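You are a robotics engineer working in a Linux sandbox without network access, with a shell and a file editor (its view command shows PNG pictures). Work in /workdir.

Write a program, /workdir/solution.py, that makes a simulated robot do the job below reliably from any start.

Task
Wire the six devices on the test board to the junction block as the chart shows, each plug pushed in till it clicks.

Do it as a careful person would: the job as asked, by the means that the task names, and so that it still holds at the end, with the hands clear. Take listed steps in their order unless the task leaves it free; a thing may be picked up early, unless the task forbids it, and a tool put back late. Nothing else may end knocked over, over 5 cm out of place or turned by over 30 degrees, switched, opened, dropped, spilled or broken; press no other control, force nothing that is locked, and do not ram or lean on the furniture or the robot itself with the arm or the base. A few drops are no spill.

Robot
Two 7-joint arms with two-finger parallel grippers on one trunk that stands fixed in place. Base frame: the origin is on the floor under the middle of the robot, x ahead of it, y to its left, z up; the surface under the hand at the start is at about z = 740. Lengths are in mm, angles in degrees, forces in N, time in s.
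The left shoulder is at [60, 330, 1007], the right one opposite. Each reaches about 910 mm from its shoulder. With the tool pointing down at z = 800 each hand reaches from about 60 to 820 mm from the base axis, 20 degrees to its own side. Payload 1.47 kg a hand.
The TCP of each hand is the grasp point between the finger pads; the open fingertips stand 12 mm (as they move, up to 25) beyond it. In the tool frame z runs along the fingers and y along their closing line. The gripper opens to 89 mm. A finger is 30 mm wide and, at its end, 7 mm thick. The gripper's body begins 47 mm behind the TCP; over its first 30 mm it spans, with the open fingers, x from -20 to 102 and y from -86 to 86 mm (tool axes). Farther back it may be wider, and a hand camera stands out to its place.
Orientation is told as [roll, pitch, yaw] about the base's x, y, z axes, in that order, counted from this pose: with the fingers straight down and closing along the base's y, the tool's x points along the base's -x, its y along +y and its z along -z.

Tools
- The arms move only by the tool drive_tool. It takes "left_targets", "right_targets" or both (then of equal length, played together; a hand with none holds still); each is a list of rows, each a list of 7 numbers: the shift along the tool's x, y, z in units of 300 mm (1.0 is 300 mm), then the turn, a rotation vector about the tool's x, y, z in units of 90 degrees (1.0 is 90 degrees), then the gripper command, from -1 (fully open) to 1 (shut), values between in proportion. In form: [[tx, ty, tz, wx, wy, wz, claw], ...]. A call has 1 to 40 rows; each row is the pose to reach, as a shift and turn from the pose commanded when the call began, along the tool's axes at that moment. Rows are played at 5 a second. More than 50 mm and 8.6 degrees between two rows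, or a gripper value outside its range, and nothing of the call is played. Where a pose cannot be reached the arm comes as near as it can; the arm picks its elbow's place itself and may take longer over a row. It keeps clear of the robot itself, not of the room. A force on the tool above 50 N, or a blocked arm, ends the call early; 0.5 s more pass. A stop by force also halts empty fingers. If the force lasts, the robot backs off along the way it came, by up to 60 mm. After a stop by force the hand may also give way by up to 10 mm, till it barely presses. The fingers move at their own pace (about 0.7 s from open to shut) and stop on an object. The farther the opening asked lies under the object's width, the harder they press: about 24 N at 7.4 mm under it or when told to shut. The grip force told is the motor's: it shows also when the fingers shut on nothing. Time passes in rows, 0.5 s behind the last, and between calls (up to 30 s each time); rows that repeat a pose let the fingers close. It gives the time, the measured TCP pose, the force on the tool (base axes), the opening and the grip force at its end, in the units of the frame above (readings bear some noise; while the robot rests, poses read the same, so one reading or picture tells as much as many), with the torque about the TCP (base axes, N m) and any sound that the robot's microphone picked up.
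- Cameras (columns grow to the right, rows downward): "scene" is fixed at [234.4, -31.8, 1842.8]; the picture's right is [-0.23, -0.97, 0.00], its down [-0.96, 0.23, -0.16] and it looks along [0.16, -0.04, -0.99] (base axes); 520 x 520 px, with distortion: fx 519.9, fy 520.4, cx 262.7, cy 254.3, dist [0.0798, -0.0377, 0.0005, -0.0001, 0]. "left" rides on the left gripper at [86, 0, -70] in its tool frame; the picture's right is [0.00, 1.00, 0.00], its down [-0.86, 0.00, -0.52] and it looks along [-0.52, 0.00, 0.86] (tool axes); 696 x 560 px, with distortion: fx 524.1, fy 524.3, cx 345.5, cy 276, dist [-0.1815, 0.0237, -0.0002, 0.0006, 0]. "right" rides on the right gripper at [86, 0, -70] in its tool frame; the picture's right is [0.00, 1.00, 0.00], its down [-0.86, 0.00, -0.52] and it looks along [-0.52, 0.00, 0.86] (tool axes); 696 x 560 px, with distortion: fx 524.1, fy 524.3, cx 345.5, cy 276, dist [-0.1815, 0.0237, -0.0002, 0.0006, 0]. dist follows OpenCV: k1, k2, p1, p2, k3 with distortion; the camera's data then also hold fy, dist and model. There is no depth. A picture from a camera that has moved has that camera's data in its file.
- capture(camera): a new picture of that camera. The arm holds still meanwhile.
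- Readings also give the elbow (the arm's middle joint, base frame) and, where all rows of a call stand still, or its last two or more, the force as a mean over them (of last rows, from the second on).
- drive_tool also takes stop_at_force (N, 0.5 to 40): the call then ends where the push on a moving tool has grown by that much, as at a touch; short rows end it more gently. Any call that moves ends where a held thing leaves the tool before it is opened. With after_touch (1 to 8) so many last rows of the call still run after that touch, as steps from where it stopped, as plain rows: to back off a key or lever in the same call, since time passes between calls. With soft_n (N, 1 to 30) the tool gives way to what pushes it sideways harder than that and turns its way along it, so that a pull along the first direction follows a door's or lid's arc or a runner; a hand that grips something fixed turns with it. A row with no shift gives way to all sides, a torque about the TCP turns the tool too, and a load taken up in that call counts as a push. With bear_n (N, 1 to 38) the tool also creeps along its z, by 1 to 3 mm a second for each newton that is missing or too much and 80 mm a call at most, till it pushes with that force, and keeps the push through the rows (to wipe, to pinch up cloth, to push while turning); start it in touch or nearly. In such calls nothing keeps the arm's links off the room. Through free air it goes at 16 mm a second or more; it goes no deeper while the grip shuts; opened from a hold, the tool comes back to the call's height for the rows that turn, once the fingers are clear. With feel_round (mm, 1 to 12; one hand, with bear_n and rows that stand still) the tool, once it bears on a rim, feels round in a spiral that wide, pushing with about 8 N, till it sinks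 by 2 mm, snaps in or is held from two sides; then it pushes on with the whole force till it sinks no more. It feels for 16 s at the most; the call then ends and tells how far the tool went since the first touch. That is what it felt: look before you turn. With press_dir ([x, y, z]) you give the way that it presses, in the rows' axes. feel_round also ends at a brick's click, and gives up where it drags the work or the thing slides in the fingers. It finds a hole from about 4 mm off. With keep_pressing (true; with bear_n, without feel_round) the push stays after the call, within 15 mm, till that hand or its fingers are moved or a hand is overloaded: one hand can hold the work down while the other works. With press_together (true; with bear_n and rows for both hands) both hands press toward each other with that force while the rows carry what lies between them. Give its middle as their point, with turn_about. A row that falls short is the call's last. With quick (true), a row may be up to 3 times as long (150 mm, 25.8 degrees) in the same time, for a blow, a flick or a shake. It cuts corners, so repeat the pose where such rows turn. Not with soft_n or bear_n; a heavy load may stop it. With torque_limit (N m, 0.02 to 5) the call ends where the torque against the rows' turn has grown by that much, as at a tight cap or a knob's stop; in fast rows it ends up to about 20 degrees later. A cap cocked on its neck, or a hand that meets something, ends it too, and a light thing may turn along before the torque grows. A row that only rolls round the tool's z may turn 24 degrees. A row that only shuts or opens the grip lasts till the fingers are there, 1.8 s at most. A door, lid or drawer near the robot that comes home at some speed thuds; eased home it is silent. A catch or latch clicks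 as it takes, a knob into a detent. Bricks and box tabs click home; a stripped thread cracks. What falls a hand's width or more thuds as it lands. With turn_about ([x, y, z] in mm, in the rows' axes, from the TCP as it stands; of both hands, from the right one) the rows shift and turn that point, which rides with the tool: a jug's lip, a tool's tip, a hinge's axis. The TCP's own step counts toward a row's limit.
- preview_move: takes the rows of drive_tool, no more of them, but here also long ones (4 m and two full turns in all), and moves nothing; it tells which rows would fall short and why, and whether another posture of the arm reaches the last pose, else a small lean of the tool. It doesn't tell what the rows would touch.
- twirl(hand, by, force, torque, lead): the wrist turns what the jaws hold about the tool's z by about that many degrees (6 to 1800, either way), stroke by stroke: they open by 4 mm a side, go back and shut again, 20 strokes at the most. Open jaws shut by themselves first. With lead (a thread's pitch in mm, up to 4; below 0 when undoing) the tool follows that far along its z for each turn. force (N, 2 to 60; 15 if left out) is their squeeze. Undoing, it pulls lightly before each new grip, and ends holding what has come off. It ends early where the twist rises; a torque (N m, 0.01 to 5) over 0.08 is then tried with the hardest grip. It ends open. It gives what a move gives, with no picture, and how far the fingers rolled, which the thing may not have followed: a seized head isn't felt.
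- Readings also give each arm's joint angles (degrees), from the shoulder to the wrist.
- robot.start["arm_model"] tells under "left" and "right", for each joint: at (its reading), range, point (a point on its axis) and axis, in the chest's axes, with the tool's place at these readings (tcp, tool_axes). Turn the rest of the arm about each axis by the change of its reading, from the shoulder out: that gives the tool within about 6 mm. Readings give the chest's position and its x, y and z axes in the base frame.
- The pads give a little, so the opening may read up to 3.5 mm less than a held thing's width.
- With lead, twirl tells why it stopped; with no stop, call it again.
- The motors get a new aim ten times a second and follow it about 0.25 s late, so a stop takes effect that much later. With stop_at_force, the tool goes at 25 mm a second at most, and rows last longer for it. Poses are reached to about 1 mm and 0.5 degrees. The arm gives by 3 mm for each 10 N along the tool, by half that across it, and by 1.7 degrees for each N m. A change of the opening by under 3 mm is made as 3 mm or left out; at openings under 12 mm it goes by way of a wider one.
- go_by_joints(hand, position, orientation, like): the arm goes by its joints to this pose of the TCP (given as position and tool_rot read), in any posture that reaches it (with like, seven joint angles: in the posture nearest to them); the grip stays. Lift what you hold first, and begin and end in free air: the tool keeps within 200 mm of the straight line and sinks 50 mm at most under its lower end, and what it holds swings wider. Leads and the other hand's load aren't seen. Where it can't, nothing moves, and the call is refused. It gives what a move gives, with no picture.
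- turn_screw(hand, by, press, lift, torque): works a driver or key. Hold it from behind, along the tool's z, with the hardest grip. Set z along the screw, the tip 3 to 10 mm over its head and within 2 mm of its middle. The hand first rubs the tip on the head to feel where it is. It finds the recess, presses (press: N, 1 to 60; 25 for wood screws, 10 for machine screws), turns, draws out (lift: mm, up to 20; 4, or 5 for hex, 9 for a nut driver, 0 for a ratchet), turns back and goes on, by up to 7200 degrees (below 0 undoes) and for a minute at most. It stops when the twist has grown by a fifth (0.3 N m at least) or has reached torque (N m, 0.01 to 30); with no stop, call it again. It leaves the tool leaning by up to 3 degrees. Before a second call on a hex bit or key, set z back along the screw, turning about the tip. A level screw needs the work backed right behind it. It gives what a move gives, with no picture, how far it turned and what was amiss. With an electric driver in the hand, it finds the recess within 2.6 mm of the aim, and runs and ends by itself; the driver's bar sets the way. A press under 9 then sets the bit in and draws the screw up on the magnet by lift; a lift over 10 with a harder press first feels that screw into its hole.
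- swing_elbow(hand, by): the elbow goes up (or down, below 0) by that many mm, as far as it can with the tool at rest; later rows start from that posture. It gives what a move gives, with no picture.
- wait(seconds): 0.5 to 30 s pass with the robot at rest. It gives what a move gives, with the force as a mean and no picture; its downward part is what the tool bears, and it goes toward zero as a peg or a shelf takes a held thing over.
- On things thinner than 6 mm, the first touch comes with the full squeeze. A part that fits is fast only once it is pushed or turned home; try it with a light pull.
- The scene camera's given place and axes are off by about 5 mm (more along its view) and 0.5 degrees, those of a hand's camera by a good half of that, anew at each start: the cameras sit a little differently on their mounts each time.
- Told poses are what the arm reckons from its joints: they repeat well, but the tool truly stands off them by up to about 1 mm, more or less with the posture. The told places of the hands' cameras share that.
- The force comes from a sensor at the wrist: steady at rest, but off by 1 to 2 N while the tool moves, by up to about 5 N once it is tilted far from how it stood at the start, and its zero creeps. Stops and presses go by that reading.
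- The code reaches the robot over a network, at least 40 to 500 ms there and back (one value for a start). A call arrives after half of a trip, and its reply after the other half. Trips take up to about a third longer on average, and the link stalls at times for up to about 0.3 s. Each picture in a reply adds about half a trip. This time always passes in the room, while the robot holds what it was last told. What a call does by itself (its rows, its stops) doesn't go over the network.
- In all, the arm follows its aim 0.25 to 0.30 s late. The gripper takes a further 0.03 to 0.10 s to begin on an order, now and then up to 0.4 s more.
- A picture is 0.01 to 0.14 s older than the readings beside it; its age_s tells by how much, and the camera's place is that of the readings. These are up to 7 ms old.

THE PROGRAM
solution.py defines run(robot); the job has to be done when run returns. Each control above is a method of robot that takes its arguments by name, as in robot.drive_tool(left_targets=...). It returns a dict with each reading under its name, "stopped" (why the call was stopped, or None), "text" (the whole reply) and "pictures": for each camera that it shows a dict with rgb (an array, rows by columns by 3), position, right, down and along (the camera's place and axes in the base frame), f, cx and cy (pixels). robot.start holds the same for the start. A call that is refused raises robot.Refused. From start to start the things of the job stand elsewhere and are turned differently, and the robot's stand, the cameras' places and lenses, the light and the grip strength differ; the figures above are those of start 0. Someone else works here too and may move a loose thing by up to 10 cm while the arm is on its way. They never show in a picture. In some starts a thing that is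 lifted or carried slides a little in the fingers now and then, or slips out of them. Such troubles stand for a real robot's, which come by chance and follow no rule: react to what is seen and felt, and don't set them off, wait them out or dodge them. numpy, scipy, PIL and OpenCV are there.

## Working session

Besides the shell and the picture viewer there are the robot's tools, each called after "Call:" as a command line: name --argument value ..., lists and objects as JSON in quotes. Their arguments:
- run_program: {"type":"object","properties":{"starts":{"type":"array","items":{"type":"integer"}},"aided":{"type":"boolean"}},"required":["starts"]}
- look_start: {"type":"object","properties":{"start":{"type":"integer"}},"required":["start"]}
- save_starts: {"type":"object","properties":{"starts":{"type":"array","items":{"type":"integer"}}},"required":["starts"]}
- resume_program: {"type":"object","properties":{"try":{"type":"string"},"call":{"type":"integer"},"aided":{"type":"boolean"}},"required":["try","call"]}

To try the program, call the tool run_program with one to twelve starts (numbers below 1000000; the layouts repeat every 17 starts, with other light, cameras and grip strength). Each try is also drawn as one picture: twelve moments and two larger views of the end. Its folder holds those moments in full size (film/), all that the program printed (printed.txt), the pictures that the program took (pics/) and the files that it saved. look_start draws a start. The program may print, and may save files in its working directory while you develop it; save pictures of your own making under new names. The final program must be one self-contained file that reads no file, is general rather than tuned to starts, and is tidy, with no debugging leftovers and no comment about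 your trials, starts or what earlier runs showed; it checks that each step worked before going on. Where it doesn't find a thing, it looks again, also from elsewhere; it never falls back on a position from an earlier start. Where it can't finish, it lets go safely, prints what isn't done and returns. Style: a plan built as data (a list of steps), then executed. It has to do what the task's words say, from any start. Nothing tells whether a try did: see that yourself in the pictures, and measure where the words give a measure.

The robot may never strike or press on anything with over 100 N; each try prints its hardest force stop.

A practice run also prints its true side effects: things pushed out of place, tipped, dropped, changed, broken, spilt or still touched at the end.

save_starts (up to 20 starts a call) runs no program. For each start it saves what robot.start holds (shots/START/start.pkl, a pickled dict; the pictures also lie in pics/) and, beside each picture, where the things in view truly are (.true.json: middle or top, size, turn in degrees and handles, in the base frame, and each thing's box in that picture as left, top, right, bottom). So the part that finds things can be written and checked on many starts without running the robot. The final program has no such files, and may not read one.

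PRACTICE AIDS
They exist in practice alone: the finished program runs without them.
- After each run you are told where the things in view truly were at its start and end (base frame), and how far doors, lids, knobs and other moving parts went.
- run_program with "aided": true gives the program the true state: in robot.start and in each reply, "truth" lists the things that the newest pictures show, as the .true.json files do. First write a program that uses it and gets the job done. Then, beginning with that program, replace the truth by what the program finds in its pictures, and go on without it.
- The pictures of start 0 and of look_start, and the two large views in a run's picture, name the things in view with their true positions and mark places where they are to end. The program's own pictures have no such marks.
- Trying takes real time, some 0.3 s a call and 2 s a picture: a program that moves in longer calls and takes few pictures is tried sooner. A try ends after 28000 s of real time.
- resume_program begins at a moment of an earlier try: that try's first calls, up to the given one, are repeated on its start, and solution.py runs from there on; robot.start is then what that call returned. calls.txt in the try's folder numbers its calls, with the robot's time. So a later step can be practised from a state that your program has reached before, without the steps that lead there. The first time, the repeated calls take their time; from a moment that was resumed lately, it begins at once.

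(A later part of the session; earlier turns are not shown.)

View /workdir/tmp/a.png

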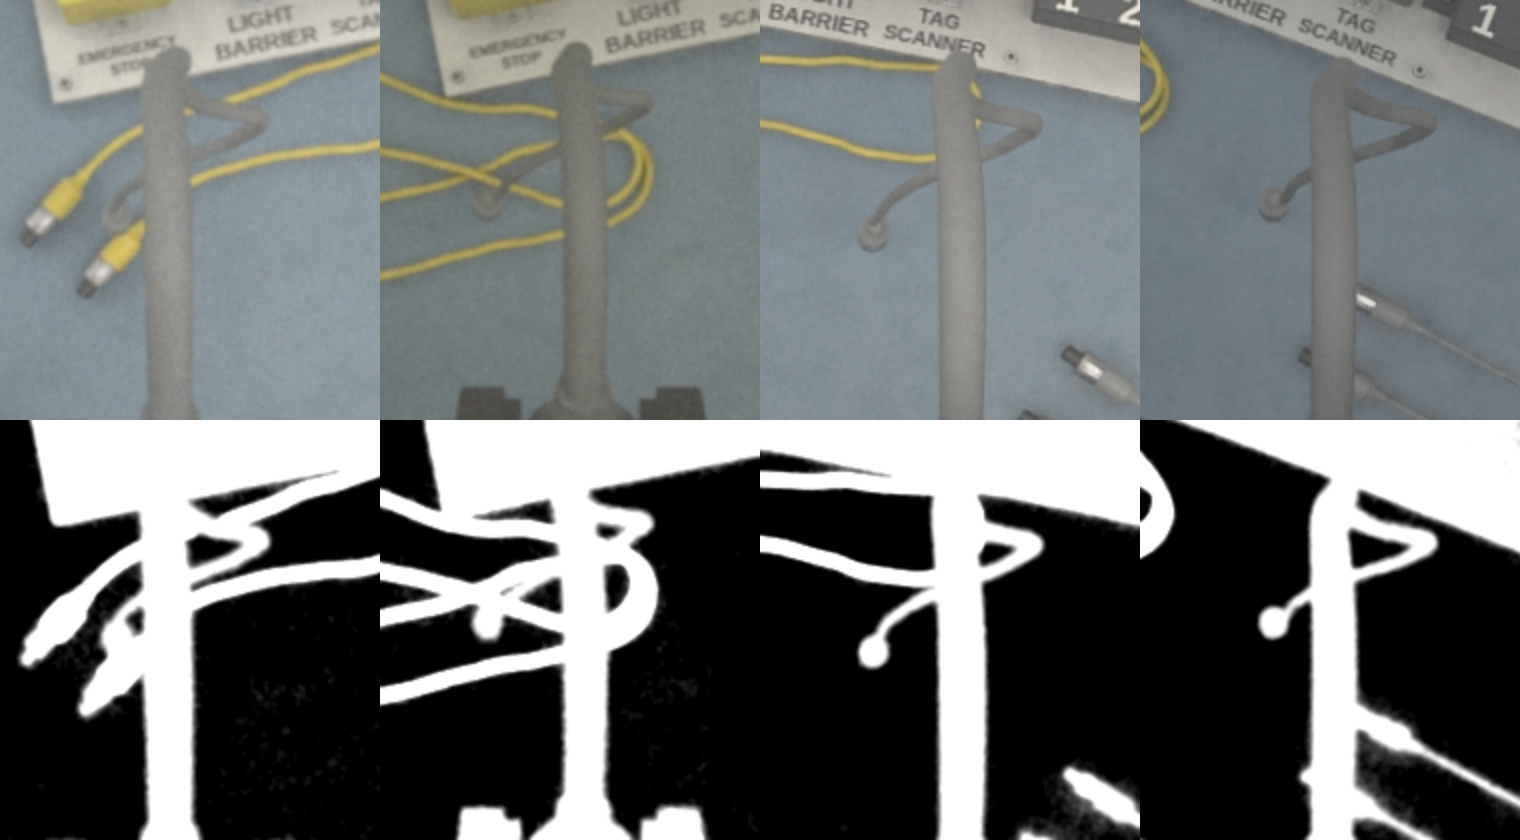

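Call:
run_program --starts '[7,10,0,1,2,3]' --aided true

```text
start 7: the program ran to its end; ended at 109 s after 65 calls; force stops 0; side effects: none; picture: runs/011_start7/film.png
truly, at the start (base frame, mm): yellow lead middle [260.0, 182.0, 727.0]; yellow plug middle [319.0, 301.0, 747.0], turned -38.0 degrees; yellow plug middle [351.0, 275.0, 747.0], turned -39.0 degrees; grey lead middle [286.0, -241.0, 740.0]; grey plug middle [316.0, -110.0, 747.0], turned -22.0 degrees; grey plug middle [354.0, -126.0, 747.0], turned -22.0 degrees; grey lead middle [341.0, -486.0, 743.0]; grey plug middle [337.0, -352.0, 747.0], turned 172.0 degrees; grey plug middle [379.0, -357.0, 747.0], turned 171.0 degrees; yellow lead middle [471.0, 63.0, 743.0]; yellow plug middle [415.0, 172.0, 747.0], turned 38.0 degrees; yellow plug middle [448.0, 197.0, 747.0], turned -143.0 degrees; grey lead middle [429.0, -189.0, 743.0]; grey plug middle [440.0, -55.0, 747.0], turned 166.0 degrees; grey plug middle [481.0, -65.0, 747.0], turned 164.0 degrees; grey lead middle [482.0, -527.0, 743.0]
truly, at the end (base frame, mm): yellow lead middle [262.0, 181.0, 727.0]; yellow plug middle [317.0, 302.0, 748.0], turned -37.0 degrees; yellow plug middle [349.0, 276.0, 748.0], turned -38.0 degrees; grey lead middle [286.0, -241.0, 740.0]; grey plug middle [316.0, -110.0, 747.0], turned -22.0 degrees; grey plug middle [354.0, -126.0, 747.0], turned -22.0 degrees; grey lead middle [341.0, -486.0, 743.0]; grey plug middle [337.0, -352.0, 747.0], turned 172.0 degrees; grey plug middle [379.0, -357.0, 747.0], turned 171.0 degrees; yellow lead middle [471.0, 63.0, 743.0]; yellow plug middle [415.0, 172.0, 747.0], turned 38.0 degrees; yellow plug middle [448.0, 197.0, 747.0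], turned -143.0 degrees; grey lead middle [457.0, -87.0, 771.0]; grey plug middle [568.0, -65.0, 795.0], turned -31.0 degrees; grey plug middle [256.0, -40.0, 733.0], turned -120.0 degrees; grey lead middle [482.0, -527.0, 743.0]
EXC Trouble('the grey plug is not where it was') [('second_end', 'self.pick_up(hand, self.tails[link.port], *way_in(hand, link'), ('pick_up', 'plug = self.look_again(hand, plug, *grip.way(plug), *ahead)'), ('look_again', 'raise Trouble(f"the {plug.colour} plug is not where it was")')]

start 10: the program ran to its end; ended at 85 s after 44 calls; force stops 0; side effects: none; picture: runs/011_start10/film.png
truly, at the start (base frame, mm): yellow lead middle [390.0, 229.0, 743.0]; yellow plug middle [364.0, 361.0, 747.0], turned 4.0 degrees; yellow plug middle [406.0, 363.0, 747.0], turned -178.0 degrees; grey lead middle [299.0, -146.0, 743.0]; grey plug middle [294.0, -12.0, 747.0], turned 173.0 degrees; grey plug middle [335.0, -17.0, 747.0], turned 171.0 degrees; grey lead middle [271.0, -458.0, 743.0]; grey plug middle [284.0, -324.0, 747.0], turned 165.0 degrees; grey plug middle [324.0, -334.0, 747.0], turned 165.0 degrees; yellow lead middle [432.0, 228.0, 744.0]; yellow plug middle [472.0, 356.0, 747.0], turned -26.0 degrees; yellow plug middle [511.0, 337.0, 747.0], turned -26.0 degrees; grey lead middle [400.0, -142.0, 743.0]; grey plug middle [400.0, -7.0, 747.0], turned 171.0 degrees; grey plug middle [442.0, -14.0, 747.0], turned 169.0 degrees; grey lead middle [424.0, -408.0, 743.0]
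truly, at the end (base frame, mm): yellow lead middle [390.0, 229.0, 743.0]; yellow plug middle [364.0, 361.0, 747.0], turned 4.0 degrees; yellow plug middle [406.0, 363.0, 747.0], turned -178.0 degrees; grey lead middle [299.0, -146.0, 743.0]; grey plug middle [294.0, -12.0, 747.0], turned 173.0 degrees; grey plug middle [335.0, -17.0, 747.0], turned 171.0 degrees; grey lead middle [271.0, -458.0, 743.0]; grey plug middle [284.0, -324.0, 747.0], turned 165.0 degrees; grey plug middle [324.0, -334.0, 747.0], turned 165.0 degrees; yellow lead middle [432.0, 228.0, 744.0]; yellow plug middle [472.0, 356.0, 747.0], turned -26.0 degrees; yellow plug middle [511.0, 337.0, 747.0], turned -26.0 degrees; grey lead middle [400.0, -142.0, 743.0]; grey plug middle [400.0, -7.0, 747.0], turned 171.0 degrees; grey plug middle [442.0, -14.0, 747.0], turned 169.0 degrees; grey lead middle [424.0, -408.0, 743.0]
EXC Trouble('the grey plug is not where it was') [('first_end', 'self.pick_up(hand, plug, *ahead)'), ('pick_up', 'plug = self.look_again(hand, plug, *grip.way(plug), *ahead)'), ('look_again', 'raise Trouble(f"the {plug.colour} plug is not where it was")')]

start 0: the program ran to its end; ended at 144 s after 68 calls; force stops 0; side effects: none; picture: runs/011_start0/film.png
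truly, at the start (base frame, mm): yellow lead middle [425.0, 204.0, 744.0]; yellow plug middle [433.0, 334.0, 747.0], turned -10.0 degrees; yellow plug middle [475.0, 327.0, 747.0], turned 170.0 degrees; grey lead middle [343.0, -214.0, 744.0]; grey plug middle [319.0, -84.0, 747.0], turned 8.0 degrees; grey plug middle [343.0, -81.0, 747.0], turned 4.0 degrees; grey lead middle [356.0, -508.0, 743.0]; grey plug middle [343.0, -374.0, 747.0], turned 176.0 degrees; grey plug middle [385.0, -377.0, 747.0], turned 176.0 degrees; yellow lead middle [367.0, 134.0, 743.0]; yellow plug middle [417.0, 259.0, 747.0], turned -26.0 degrees; yellow plug middle [453.0, 237.0, 747.0], turned 148.0 degrees; grey lead middle [399.0, -210.0, 744.0]; grey plug middle [456.0, -89.0, 747.0], turned -29.0 degrees; grey plug middle [484.0, -107.0, 747.0], turned -34.0 degrees; grey lead middle [498.0, -522.0, 743.0]
truly, at the end (base frame, mm): yellow lead middle [425.0, 204.0, 745.0]; yellow plug middle [475.0, 327.0, 747.0], turned 170.0 degrees; grey lead middle [435.0, -88.0, 749.0]; grey plug middle [299.0, -99.0, 749.0], turned 16.0 degrees; grey plug middle [312.0, -80.0, 748.0], turned -107.0 degrees; grey lead middle [356.0, -508.0, 743.0]; grey plug middle [343.0, -374.0, 747.0], turned 176.0 degrees; grey plug middle [385.0, -377.0, 747.0], turned 176.0 degrees; yellow lead middle [367.0, 134.0, 743.0]; yellow plug middle [417.0, 259.0, 747.0], turned -26.0 degrees; yellow plug middle [453.0, 237.0, 747.0], turned 148.0 degrees; grey lead middle [588.0, 13.0, 810.0]; grey plug middle [569.0, -65.0, 795.0], turned -5.0 degrees; grey plug middle [527.0, 197.0, 753.0], turned 150.0 degrees; grey lead middle [498.0, -522.0, 743.0]; grey plug middle [444.0, -409.0, 747.0], turned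 -148.0 degrees
EXC Trouble('the grey plug is not where it was') [('second_end', 'self.pick_up(hand, self.tails[link.port], *way_in(hand, link'), ('pick_up', 'plug = self.look_again(hand, plug, *grip.way(plug), *ahead)'), ('look_again', 'raise Trouble(f"the {plug.colour} plug is not where it was")')]

start 1: the program ran to its end; ended at 105 s after 64 calls; force stops 0; side effects: none; picture: runs/011_start1/film.png
truly, at the start (base frame, mm): yellow lead middle [379.0, 338.0, 743.0]; yellow plug middle [322.0, 459.0, 747.0], turned 17.0 degrees; yellow plug middle [362.0, 471.0, 747.0], turned -164.0 degrees; grey lead middle [296.0, -19.0, 743.0]; grey plug middle [294.0, 115.0, 747.0], turned 172.0 degrees; grey plug middle [335.0, 109.0, 747.0], turned 170.0 degrees; grey lead middle [317.0, -315.0, 743.0]; grey plug middle [300.0, -182.0, 747.0], turned 178.0 degrees; grey plug middle [342.0, -183.0, 747.0], turned 177.0 degrees; yellow lead middle [449.0, 339.0, 745.0]; yellow plug middle [452.0, 433.0, 747.0], turned 40.0 degrees; yellow plug middle [485.0, 458.0, 747.0], turned -143.0 degrees; grey lead middle [381.0, -81.0, 744.0]; grey plug middle [373.0, 27.0, 747.0], turned 146.0 degrees; grey plug middle [408.0, 4.0, 747.0], turned -33.0 degrees; grey lead middle [430.0, -298.0, 743.0]
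truly, at the end (base frame, mm): yellow lead middle [379.0, 338.0, 743.0]; yellow plug middle [322.0, 459.0, 747.0], turned 17.0 degrees; grey lead middle [409.0, 167.0, 781.0]; grey plug middle [200.0, 185.0, 727.0], turned 146.0 degrees; grey plug middle [517.0, 85.0, 795.0], turned 19.0 degrees; grey lead middle [317.0, -315.0, 743.0]; grey plug middle [300.0, -182.0, 747.0], turned 178.0 degrees; grey plug middle [342.0, -183.0, 747.0], turned 177.0 degrees; yellow lead middle [449.0, 339.0, 745.0]; yellow plug middle [452.0, 433.0, 747.0], turned 40.0 degrees; yellow plug middle [485.0, 458.0, 747.0], turned -143.0 degrees; grey lead middle [381.0, -81.0, 743.0]; grey plug middle [372.0, 28.0, 747.0], turned -33.0 degrees; grey plug middle [408.0, 4.0, 748.0], turned -32.0 degrees; grey lead middle [430.0, -298.0, 743.0]; grey plug middle [395.0, -173.0, 748.0], turned 179.0 degrees
EXC Trouble('the grey plug is not where it was') [('second_end', 'self.pick_up(hand, self.tails[link.port], *way_in(hand, link'), ('pick_up', 'plug = self.look_again(hand, plug, *grip.way(plug), *ahead)'), ('look_again', 'raise Trouble(f"the {plug.colour} plug is not where it was")')]

start 2: the program ran to its end; ended at 128 s after 83 calls; force stops 0; side effects: tb grey4 b is still touched; tb grey4 lead is still touched; picture: runs/011_start2/film.png
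truly, at the start (base frame, mm): yellow lead middle [383.0, 189.0, 743.0]; yellow plug middle [389.0, 323.0, 747.0], turned 163.0 degrees; yellow plug middle [430.0, 314.0, 747.0], turned 168.0 degrees; grey lead middle [291.0, -202.0, 741.0]; grey plug middle [320.0, -70.0, 747.0], turned -22.0 degrees; grey plug middle [359.0, -86.0, 747.0], turned -22.0 degrees; grey lead middle [368.0, -491.0, 743.0]; grey plug middle [338.0, -361.0, 747.0], turned -176.0 degrees; grey plug middle [380.0, -358.0, 747.0], turned -177.0 degrees; yellow lead middle [385.0, 47.0, 743.0]; yellow plug middle [429.0, 173.0, 747.0], turned 158.0 degrees; yellow plug middle [464.0, 155.0, 747.0], turned 151.0 degrees; grey lead middle [382.0, -166.0, 743.0]; grey plug middle [418.0, -37.0, 747.0], turned 155.0 degrees; grey plug middle [456.0, -54.0, 747.0], turned 153.0 degrees; grey lead middle [430.0, -515.0, 743.0]
truly, at the end (base frame, mm): yellow lead middle [383.0, 189.0, 743.0]; yellow plug middle [389.0, 323.0, 747.0], turned 163.0 degrees; yellow plug middle [430.0, 314.0, 747.0], turned 168.0 degrees; grey lead middle [291.0, -202.0, 741.0]; grey plug middle [320.0, -70.0, 747.0], turned -22.0 degrees; grey plug middle [359.0, -86.0, 747.0], turned -22.0 degrees; grey lead middle [368.0, -491.0, 743.0]; grey plug middle [338.0, -361.0, 747.0], turned -176.0 degrees; grey plug middle [380.0, -358.0, 747.0], turned -177.0 degrees; yellow lead middle [385.0, 47.0, 743.0]; yellow plug middle [429.0, 173.0, 747.0], turned 158.0 degrees; yellow plug middle [464.0, 155.0, 747.0], turned 151.0 degrees; grey lead middle [461.0, -54.0, 840.0]; grey plug middle [259.0, -3.0, 727.0], turned 79.0 degrees; grey plug middle [582.0, -70.0, 915.0], turned -36.0 degrees; grey lead middle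 [430.0, -515.0, 743.0]
EXC Trouble('the plug did not click into the port 1') [('run', 'job.first_end(link)'), ('first_end', 'plug_in(hand, link.port)'), ('plug_in', 'raise Trouble(f"the plug did not click into the {socket}")')]

start 3: the program ran to its end; ended at 119 s after 64 calls; force stops 0; side effects: none; picture: runs/011_start3/film.png
truly, at the start (base frame, mm): yellow lead middle [298.0, 178.0, 742.0]; yellow plug middle [333.0, 307.0, 747.0], turned -25.0 degrees; yellow plug middle [371.0, 290.0, 747.0], turned -25.0 degrees; grey lead middle [354.0, -113.0, 744.0]; grey plug middle [346.0, 16.0, 747.0], turned -11.0 degrees; grey plug middle [388.0, 21.0, 748.0], turned -174.0 degrees; grey lead middle [326.0, -375.0, 743.0]; grey plug middle [355.0, -243.0, 747.0], turned 158.0 degrees; grey plug middle [394.0, -259.0, 747.0], turned 157.0 degrees; yellow lead middle [472.0, 319.0, 743.0]; yellow plug middle [542.0, 396.0, 747.0], turned -12.0 degrees; yellow plug middle [583.0, 388.0, 747.0], turned 167.0 degrees; grey lead middle [388.0, 10.0, 743.0]; grey plug middle [406.0, 142.0, 747.0], turned 163.0 degrees; grey plug middle [446.0, 131.0, 747.0], turned 163.0 degrees; grey lead middle [481.0, -301.0, 743.0]
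truly, at the end (base frame, mm): yellow lead middle [298.0, 178.0, 742.0]; yellow plug middle [333.0, 307.0, 747.0], turned -25.0 degrees; yellow plug middle [371.0, 290.0, 747.0], turned -25.0 degrees; grey lead middle [411.0, -77.0, 746.0]; grey plug middle [340.0, 34.0, 748.0], turned -162.0 degrees; grey plug middle [384.0, 57.0, 748.0], turned -156.0 degrees; grey lead middle [326.0, -375.0, 743.0]; grey plug middle [355.0, -243.0, 747.0], turned 158.0 degrees; grey plug middle [394.0, -259.0, 747.0], turned 157.0 degrees; yellow lead middle [472.0, 319.0, 743.0]; yellow plug middle [542.0, 396.0, 747.0], turned -12.0 degrees; yellow plug middle [583.0, 388.0, 748.0], turned 167.0 degrees; grey lead middle [588.0, 172.0, 789.0]; grey plug middle [437.0, 261.0, 751.0], turned 50.0 degrees; grey plug middle [567.0, 85.0, 795.0], turned 14.0 degrees; grey lead middle [481.0, -301.0, 743.0]
EXC Trouble('the grey plug is not where it was') [('second_end', 'self.pick_up(hand, self.tails[link.port], *way_in(hand, link'), ('pick_up', 'plug = self.look_again(hand, plug, *grip.way(plug), *ahead)'), ('look_again', 'raise Trouble(f"the {plug.colour} plug is not where it was")')]
```

```bash
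cd /workdir; ls; wc -l src/*.py; ls -la --time-style=full-iso runs/ | tail -20; cat tmp/load.txt | tail -30; nproc
```

```text
__pycache__
cal0.py
dev.py
e1.py
e2.py
e3.py
k1.py
k2.py
k3.py
k3b.py
k4.py
k5.py
k6.py
k7.py
lib0.py
mk.sh
mont.py
off.py
pics
runs
shots
sol.py
solution.py
src
start0
t1.py
t2.py
t3.py
t4.py
t5.py
t6.py
tmp
  259 src/10_base.py
  119 src/20_plugs.py
   39 src/25_map.py
  100 src/30_chart.py
  196 src/40_hand.py
  152 src/45_ways.py
  208 src/50_job.py
 1073 total
drwxr-xr-x  4 agent agent 4096 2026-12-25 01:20:45.248115311 +0000 005_start3
drwxr-xr-x  4 agent agent 4096 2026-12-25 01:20:44.980115322 +0000 005_start4
drwxr-xr-x  4 agent agent 4096 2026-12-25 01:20:09.380116843 +0000 005_start5
drwxr-xr-x  4 agent agent 4096 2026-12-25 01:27:20.280098435 +0000 006_start1
drwxr-xr-x  4 agent agent 4096 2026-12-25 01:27:21.836098368 +0000 006_start14
drwxr-xr-x  4 agent agent 4096 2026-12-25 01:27:24.436098257 +0000 006_start4
drwxr-xr-x  4 agent agent 4096 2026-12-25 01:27:20.128098441 +0000 006_start6
drwxr-xr-x  4 agent agent 4096 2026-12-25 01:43:18.024057519 +0000 007_start10
drwxr-xr-x  4 agent agent 4096 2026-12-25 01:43:03.548058137 +0000 007_start7
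drwxr-xr-x  4 agent agent 4096 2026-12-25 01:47:19.784047191 +0000 008_start10
drwxr-xr-x  4 agent agent 4096 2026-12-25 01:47:41.848046248 +0000 008_start7
drwxr-xr-x  3 agent agent 4096 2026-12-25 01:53:55.780030273 +0000 009_start7
drwxr-xr-x  4 agent agent 4096 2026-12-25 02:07:52.215994540 +0000 010_start10
drwxr-xr-x  4 agent agent 4096 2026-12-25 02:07:19.403995942 +0000 010_start7
drwxr-xr-x  4 agent agent 4096 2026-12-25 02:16:05.367973472 +0000 011_start0
drwxr-xr-x  4 agent agent 4096 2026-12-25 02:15:48.879974176 +0000 011_start1
drwxr-xr-x  4 agent agent 4096 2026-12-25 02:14:17.371978086 +0000 011_start10
drwxr-xr-x  4 agent agent 4096 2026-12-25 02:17:19.763970294 +0000 011_start2
drwxr-xr-x  4 agent agent 4096 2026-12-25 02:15:36.915974687 +0000 011_start3
drwxr-xr-x  4 agent agent 4096 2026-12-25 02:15:27.863975074 +0000 011_start7
02:12:04 0.01 0.02 0.00 2/119 2616 1
02:12:34 0.00 0.02 0.00 2/139 2659 1
02:13:04 0.06 0.03 0.00 2/148 2682 1
02:13:34 0.17 0.06 0.01 2/149 2689 1
02:14:04 0.31 0.10 0.03 4/149 2695 1
02:14:34 0.30 0.12 0.04 2/144 2710 1
02:15:04 0.30 0.14 0.04 1/144 2716 1
02:15:34 0.24 0.14 0.05 3/135 2731 1
02:16:04 0.15 0.13 0.04 2/124 2755 1
02:16:34 0.09 0.12 0.04 4/122 2770 1
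02:17:04 0.05 0.10 0.04 2/119 2777 1
02:17:34 0.03 0.09 0.04 2/118 2792 1
2
```

```bash
cd /workdir; cat src/10_base.py src/20_plugs.py src/25_map.py
```

```text
"""Wire the six devices on the test board to the junction block, as the chart shows.

The hand cameras find the board, calibrate themselves on its sockets and read the chart.
Each lead is then lifted clear of the others by one plug, its other plug is laid on a free
spot (so it is certain which plug belongs to it), and both are pushed in till they click.
Lengths are in mm, angles in degrees, forces in N.
"""
from dataclasses import dataclass, replace

import cv2
import numpy as np
from scipy import ndimage
from scipy.optimize import least_squares, linear_sum_assignment, minimize
from scipy.spatial.transform import Rotation

UP = np.array([0.0, 0.0, 1.0])
TABLE_Z = 740.0
TRAVEL_Z = TABLE_Z + 190.0

# The board, from the middle of its block: ahead, to the left, and above the table.
SOCKETS = {
    "emergency stop": (-8.0, 290.0, 53.2),
    "light barrier": (-8.0, 215.0, 49.8),
    "tag scanner": (-8.0, 150.0, 54.0),
    "gate switch": (-8.0, -150.0, 46.0),
    "vacuum switch": (-8.0, -215.0, 44.3),
    "signal lamp": (-8.0, -290.0, 44.0),
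    **{f"port {n}": (0.0, 119.0 - 34.0 * n, 40.0) for n in range(1, 7)},
}
PORTS = [name for name in SOCKETS if name.startswith("port")]
HOLE_RADIUS = 4.9
PLATE_FRONT, PLATE_BACK, PLATE_END = -62.0, 88.0, 335.0

# The gripper.
FULL_OPENING = 89.0
FINGER_REACH = 25.0
FINGER_HALF_WIDTH = 15.0
FINGER_THICKNESS = 7.0
CAMERA_PLACE = np.array([86.0, 0.0, -70.0])
CAMERA_LEAN = 31.0


class Trouble(Exception):
    """A step did not work; its message tells what was seen or felt."""


# ---------------------------------------------------------------- geometry

def unit(vector):
    return np.asarray(vector, float) / np.linalg.norm(vector)


def level(azimuth):
    """The level unit vector toward an azimuth."""
    return np.array([np.cos(np.radians(azimuth)), np.sin(np.radians(azimuth)), 0.0])


def azimuth_of(vector):
    return np.degrees(np.arctan2(vector[1], vector[0]))


def wrap(angle):
    return (angle + 180.0) % 360.0 - 180.0


def tool_axes(azimuth, tilt):
    """The tool's axes with its camera toward the azimuth and its fingers raised that way by the tilt."""
    sine, cosine = np.sin(np.radians(tilt)), np.cos(np.radians(tilt))
    x, z = cosine * level(azimuth) + sine * UP, sine * level(azimuth) - cosine * UP
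    return np.column_stack([x, np.cross(z, x), z])


FINGERS_DOWN = tool_axes(180.0, 0.0)


@dataclass
class Pose:
    """A pose of the TCP. The azimuth is not wrapped, as it also tells which way the wrist is wound."""
    place: np.ndarray
    azimuth: float
    tilt: float

    @property
    def axes(self):
        return tool_axes(self.azimuth, self.tilt)

    def shifted(self, shift):
        return Pose(self.place + shift, self.azimuth, self.tilt)

    def at_height(self, z):
        return self.shifted((z - self.place[2]) * UP)

    def rows_to(self, other, speed):
        """How many rows the way to another pose takes at a speed (mm/s)."""
        return max(np.linalg.norm(other.place - self.place) / (speed / 5.0),
                   np.hypot(other.azimuth - self.azimuth, other.tilt - self.tilt) / 7.5)

    def toward(self, other, share):
        return Pose(self.place + share * (other.place - self.place),
                    self.azimuth + share * (other.azimuth - self.azimuth),
                    self.tilt + share * (other.tilt - self.tilt))


def looking_at(target, distance, azimuth=0.0, tilt=CAMERA_LEAN):
    """The pose that has the target on the hand camera's axis."""
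    sight = tool_axes(azimuth, tilt - CAMERA_LEAN)[:, 2]
    return Pose(target - distance * sight - tool_axes(azimuth, tilt) @ CAMERA_PLACE, azimuth, tilt)


@dataclass
class Board:
    """Where the middle of the block stands on the table, and how the board is turned."""
    origin: np.ndarray
    yaw: float

    @property
    def axes(self):
        return np.column_stack([level(self.yaw), level(self.yaw + 90.0), UP])

    def to_base(self, points):
        return self.origin + np.asarray(points, float) @ self.axes.T

    def from_base(self, points):
        return (points - self.origin) @ self.axes

    def spans(self, points, margin=0.0):
        """Which points lie over the board's plate, or within a margin of it."""
        ahead, left, _ = np.moveaxis(self.from_base(points), -1, 0)
        return (ahead > PLATE_FRONT - margin) & (ahead < PLATE_BACK + margin) & (np.abs(left) < PLATE_END + margin)

    def socket(self, name):
        return self.to_base(SOCKETS[name])


# ---------------------------------------------------------------- pictures

class View:
    """A picture with its camera; the mount error (shift, then turn) corrects the camera's told place."""

    def __init__(self, picture, mount_error=np.zeros(6), opening=FULL_OPENING):
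        self.rgb, self.opening = picture["rgb"], opening
        told = np.column_stack([picture["right"], picture["down"], picture["along"]])
        self.place = picture["position"] + told @ mount_error[:3]
        self.axes = told @ Rotation.from_rotvec(mount_error[3:], degrees=True).as_matrix()
        self.focus = np.array([picture["f"], picture["fy"]])
        self.centre = np.array([picture["cx"], picture["cy"]])
        self.lens = np.asarray(picture["dist"], float)

    def pixels(self, points):
        local = (points - self.place) @ self.axes
        depth = np.maximum(local[..., 2], 1e-3)
        x, y = local[..., 0] / depth, local[..., 1] / depth
        k1, k2, p1, p2, k3 = self.lens
        r2 = np.minimum(x * x + y * y, 1.5)
        radial = 1 + r2 * (k1 + r2 * (k2 + r2 * k3))
        bent = np.stack([x * radial + 2 * p1 * x * y + p2 * (r2 + 2 * x * x),
                         y * radial + 2 * p2 * x * y + p1 * (r2 + 2 * y * y)], axis=-1)
        return bent * self.focus + self.centre

    def sees(self, points, margin=2):
        pixels = self.pixels(points)
        return np.all((pixels >= margin) & (pixels < np.array(self.rgb.shape[1::-1]) - margin), axis=-1)

    def shows(self, points):
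        """Which points are in the picture and not behind the fingers."""
        right, down, along = np.moveaxis((points - self.place) @ self.axes, -1, 0)
        sine, cosine = np.sin(np.radians(CAMERA_LEAN)), np.cos(np.radians(CAMERA_LEAN))
        inward, outward = cosine * down + sine * along, cosine * along - sine * down
        reach = np.interp(self.opening, [45.0, FULL_OPENING], [FINGER_REACH, 12.0])
        to_tips = (reach + 2.0 - CAMERA_PLACE[2]) / np.maximum(outward, 1e-6)
        to_far_side = (CAMERA_PLACE[0] + FINGER_HALF_WIDTH + 5.0) / np.maximum(inward, 1e-6)
        hidden = ((to_tips * inward > CAMERA_PLACE[0] - FINGER_HALF_WIDTH - 2.0)
                  & (np.abs(right) * np.minimum(to_tips, to_far_side) > self.opening / 2 - 5.0))
        return self.sees(points) & ~hidden

    def sample(self, points, image=None):
        """The picture's values at a two-dimensional array of points."""
        pixels = np.clip(self.pixels(points), -10, 2000).astype(np.float32)
        image = self.rgb.astype(np.float32) if image is None else image
        return cv2.remap(image, pixels[..., 0], pixels[..., 1], cv2.INTER_LINEAR,
                         borderMode=cv2.BORDER_REPLICATE)


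def grid(centre, half_x, half_y, step, x_axis=level(0.0), y_axis=level(90.0)):
    """A rectangular array of points round a centre."""
    xs, ys = (np.arange(-round(half / step), round(half / step) + 1) * step for half in (half_x, half_y))
    return centre + xs[:, None, None] * x_axis + ys[None, :, None] * y_axis


def ring_response(grey, step):
    """For each pixel, how well a dark hole of a socket's size in a lighter ring is centred on it."""
    slope_x, slope_y = np.gradient(ndimage.gaussian_filter(np.log(grey + 10.0), 0.4 / step), step)
    offsets = grid(np.zeros(3), HOLE_RADIUS + 1.5, HOLE_RADIUS + 1.5, step)[..., :2].astype(np.float32)
    radius = np.linalg.norm(offsets, axis=-1) + 1e-6
    weight = np.exp(-0.5 * ((radius - HOLE_RADIUS) / max(0.3, 0.5 * step)) ** 2)
    weight /= weight.sum()
    softening = np.hypot(np.hypot(slope_x, slope_y), 0.08)
    return sum(cv2.filter2D(slope / softening, -1, weight * offsets[..., i] / radius)
               for i, slope in enumerate((slope_x, slope_y)))


def find_ring(view, expected, search):
    """The middle of the socket near an expected point, at that height; None if it does not show."""
    step, border = 0.25, 28
    if not view.sees(expected, 30):
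        return None
    points = grid(expected, search + border * step, search + border * step, step)
    response = ring_response(view.sample(points).mean(axis=-1), step)
    inner = response[border:-border, border:-border]
    i, j = np.add(np.unravel_index(inner.argmax(), inner.shape), border)
    if response[i, j] < 0.62:
        return None
    top = np.maximum(response[i - 4:i + 5, j - 4:j + 5] - 0.9 * response[i, j], 0.0)
    return np.average(points[i - 4:i + 5, j - 4:j + 5].reshape(-1, 3), axis=0, weights=top.ravel())


def find_board(views):
    """Find the block's row of six ports in views from above."""
    points = grid(np.array([570.0, 0.0, TABLE_Z + SOCKETS["port 1"][2]]), 200, 500, 1.0)
    response = np.max([ring_response(view.sample(points).mean(axis=-1), 1.0) * view.sees(points, 10)
                       for view in views], axis=0)
    response = ndimage.maximum_filter(response, 3)
    best_score, best = 0.55, None
    for yaw in np.arange(-40.0, 40.1, 1.0):
        offsets = Board(np.zeros(3), yaw).to_base([SOCKETS[port] for port in PORTS])
        scores = [np.roll(response, -np.round(offset[:2]).astype(int), axis=(0, 1)) for offset in offsets]
        score = (np.mean(scores, axis=0) + np.min(scores, axis=0)) / 2
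        spot = np.unravel_index(score.argmax(), score.shape)
        if score[spot] > best_score:
            best_score, best = score[spot], Board(np.append(points[spot][:2], TABLE_Z), yaw)
    return best


def fit_mount(pictures, board):
    """A camera's mount error and the board's place, such that all pictures agree on the sockets."""
    def unpack(values):
        return values[:6], Board(values[6:9], values[9])

    def misses(values):
        mount_error, trial = unpack(values)
        views = [View(picture, mount_error) for picture in pictures]
        pixels = [views[i].pixels(trial.socket(name)) - seen for i, name, seen in sightings]
        return np.concatenate(pixels + [mount_error / [10, 10, 10, 1, 1, 1]])

    values = np.concatenate([np.zeros(6), board.origin, [board.yaw]])
    for search in (11.0, 4.0):
        mount_error, board = unpack(values)
        sightings = []
        for i, picture in enumerate(pictures):
            view = View(picture, mount_error)
            rings = {name: find_ring(view, board.socket(name), search) for name in SOCKETS}
            sightings += [(i, name, view.pixels(ring)) for name, ring in rings.items() if ring is not None]
        if len({i for i, _, _ in sightings}) < 3:
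            raise Trouble("the sockets show in too few pictures")
        fit = least_squares(misses, values, loss="soft_l1", f_scale=0.5)
        values = fit.x
    if np.median(np.abs(fit.fun)) > 1.0:
        raise Trouble("the pictures disagree on the sockets")
    return unpack(values)


# ---------------------------------------------------------------- plugs on the table

PLUG_RADIUS = 7.5
PLUG_HALF_LENGTH = 25.0
NOSE_LENGTH = 9.0
# A plug from its boot to its nose: distance from its middle, and radius there.
PLUG_OUTLINE = np.array([(-26.0, 3.2), (-18.0, 4.5), (-15.5, 7.5), (16.0, 7.5), (16.1, 4.5), (25.0, 4.5)])
PLUG_Z = TABLE_Z + PLUG_RADIUS


@dataclass(eq=False)
class Plug:
    """A plug lying on the table; its nose points toward the azimuth."""
    middle: np.ndarray
    azimuth: float
    colour: str
    score: float = 0.0

    def overlaps(self, other):
        return np.linalg.norm(self.middle - other.middle) < 12.0

    def gap_to(self, other):
        """How differently two plugs lie; two degrees count as a mm."""
        return np.linalg.norm(self.middle - other.middle) + abs(wrap(self.azimuth - other.azimuth)) / 2


class TableView:
    """What a view shows of the blue table: how far each pixel is covered, and how dark it is."""

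    def __init__(self, view):
        self.view = view
        self.rgb = cv2.GaussianBlur(view.rgb.astype(np.float32), (0, 0), 0.9)
        light = self.rgb.mean(axis=-1) + 1.0
        blue = (self.rgb[..., 2] - self.rgb[..., 0]) / (3.0 * light)
        counts, edges = np.histogram(blue, np.arange(-0.05, 0.25, 0.004))
        counts = ndimage.gaussian_filter1d(counts / blue.size, 1.5)
        peaks = np.flatnonzero((counts == ndimage.maximum_filter1d(counts, 11)) & (counts > 0.012))
        mat_blue = edges[peaks[-1]] + 0.002 if len(peaks) else 1.0
        self.cover = np.clip((mat_blue - 0.012 - blue) / 0.055, 0.0, 1.0).astype(np.float32)
        mat = (self.cover < 0.3).astype(np.float32)
        mat_light = cv2.blur(light * mat, (121, 121)) / (cv2.blur(mat, (121, 121)) + 1e-3)
        self.dark = np.clip((1.0 - light / (mat_light + 1.0)) / 0.35, -1.0, 1.0).astype(np.float32)

    def covered(self, points):
        return self.view.sample(points, self.cover)

    def beyond_outline(self, along, across, middle, azimuth):
        """How far points of the plug's plane lie outside its outline as the camera sees it."""
        sight = middle - self.view.place
        lean_along, lean_across = (sight @ level(azimuth + turn) / sight[2] for turn in (0.0, 90.0))
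        across = np.abs(across) / np.hypot(1.0, lean_across)
        beyond = np.inf
        for share in (-0.9, -0.5, 0.0, 0.5, 0.9):
            place = along - share * lean_along * np.interp(along, *PLUG_OUTLINE.T)
            side = across - np.interp(place, *PLUG_OUTLINE.T) * np.sqrt(1.0 - share ** 2)
            shoulder = np.minimum(place - 16.0, across - 4.5)
            beyond = np.minimum(beyond, np.max([side, place - PLUG_HALF_LENGTH,
                                                np.where(place > 16.0, shoulder, side)], axis=0))
        return beyond

    def fit_plug(self, middle, azimuth):
        """The plug that best explains the picture near a guess; None if it is no plug."""
        along, across = grid(np.zeros(3), 30, 14, 0.7).transpose(2, 0, 1)[:2]
        beyond = self.beyond_outline(along, across, middle, azimuth)
        edge = -np.tanh(beyond / 0.8) * (np.abs(beyond) < 3.0) * (along > -24.0)

        def laid(values):
            return grid(middle + [values[0], values[1], 0.0], 30, 14, 0.7,
                        level(azimuth + 3.0 * values[2]), level(azimuth + 3.0 * values[2] + 90.0))

        best = minimize(lambda values: -np.sum(edge * self.covered(laid(values))), np.zeros(3),
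                        method="Nelder-Mead", options={"initial_simplex": 1.5 * np.eye(4, 3), "xatol": 0.1,
                                                       "fatol": 1.0, "maxfev": 120}).x
        points = laid(best)
        if not self.view.shows(points[beyond < 1.0]).all():
            return None
        cover, dark = self.covered(points), self.view.sample(points, self.dark)
        inside, round_it = beyond < -1.5, (beyond > 1.5) & (beyond < 4.0) & (along > -24.0)
        nose, body = inside & (along > 19.0), inside & (along > -14.0) & (along < 0.0)
        score = cover[inside].mean() - cover[round_it].mean()
        if (score < 0.45 or cover[body].mean() < 0.6 or cover[nose].mean() < 0.4
                or dark[nose].mean() < max(0.3, dark[body].mean() + 0.2)):
            return None
        red, green, blue = np.median(self.view.sample(points, self.rgb)[body], axis=0)
        colour = "yellow" if blue < 0.35 * (red + green) else "grey"
        return Plug(middle + [best[0], best[1], 0.0], wrap(azimuth + 3.0 * best[2]), colour, score)

    def plugs(self, board, centre, half_x, half_y):
        """The plugs in a rectangle of the table, off the board."""
        step = 1.5
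        points = grid(np.append(centre[:2], PLUG_Z), half_x + 30, half_y + 30, step)
        cover, dark = self.covered(points), self.view.sample(points, self.dark)
        offsets, azimuths, scores = grid(np.zeros(3), 33, 33, step), np.arange(-180.0, 180.0, 10.0), []
        for azimuth in azimuths:
            along, across = offsets @ level(azimuth), np.abs(offsets @ level(azimuth + 90.0))
            beyond = np.maximum(across - np.interp(along, *PLUG_OUTLINE.T), along - PLUG_HALF_LENGTH)
            inside, round_it = (beyond < -1.0) & (along > -24.0), (beyond > 2.0) & (beyond < 5.0) & (along > -24.0)
            nose, body = inside & (along > 17.0), inside & (along < 0.0)
            shape, shade = inside / inside.sum() - round_it / round_it.sum(), nose / nose.sum() - body / body.sum()
            scores.append(cv2.filter2D(cover, -1, shape) + 0.2 * cv2.filter2D(dark * cover, -1, shade))
        score = np.max(scores, axis=0) * (self.view.shows(points) & ~board.spans(points, 5.0))
        turn = np.argmax(scores, axis=0)
        found = []
        for i, j in np.argwhere((score == ndimage.maximum_filter(score, 7)) & (score > 0.5)):
            plug = self.fit_plug(points[i, j], azimuths[turn[i, j]])
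            if plug is not None and not board.spans(plug.middle, 5.0):
                found.append(plug)
        return distinct(found)


def distinct(plugs):
    """Of sightings of one plug, keep the best."""
    kept = []
    for plug in sorted(plugs, key=lambda plug: -plug.score):
        if not any(plug.overlaps(other) for other in kept):
            kept.append(plug)
    return kept


class TableMap:
    """What the pictures so far tell of the table: where loose plugs lie, and where it is bare."""
    STEP = 2.0

    def __init__(self, board):
        self.board = board
        self.points = grid(np.array([board.origin[0] - 100.0, board.origin[1], TABLE_Z + 2.0]), 320, 760, self.STEP)
        self.bare = np.zeros(self.points.shape[:2], bool)
        self.plugs = []

    def update(self, view):
        """Take in a view, and tell the plugs that it shows."""
        table, shown = TableView(view), view.shows(self.points)
        if not shown.any():
            return []
        self.bare[shown] = table.covered(self.points)[shown] < 0.45
        low, high = self.points[shown].min(axis=0), self.points[shown].max(axis=0)
        found = table.plugs(self.board, (low + high) / 2, *(high - low)[:2] / 2)
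        unseen = [plug for plug in self.plugs if not view.shows(grid(plug.middle, 35, 35, 35)).all()
                  and not any(plug.overlaps(other) for other in found)]
        self.plugs = unseen + found
        return found

    def lookup(self, values, points):
        """The values of an array over the map at some points; zero off the map."""
        places = np.moveaxis((points - self.points[0, 0])[..., :2] / self.STEP, -1, 0)
        return ndimage.map_coordinates(np.float32(values), places, order=1)

    def room(self, points):
        """How far each point is from anything but bare table."""
        return self.lookup(ndimage.distance_transform_edt(self.bare) * self.STEP, points)

    def crowding(self, plug):
        """The share of the fingers' room on both sides of a plug that is not bare."""
        strips = [grid(plug.middle + side * 18.0 * level(plug.azimuth + 90.0) - 2.0 * level(plug.azimuth),
                       20, 4, 2.0, level(plug.azimuth), level(plug.azimuth + 90.0)) for side in (-1.0, 1.0)]
        return 1.0 - self.lookup(self.bare, np.array(strips)).mean()
```

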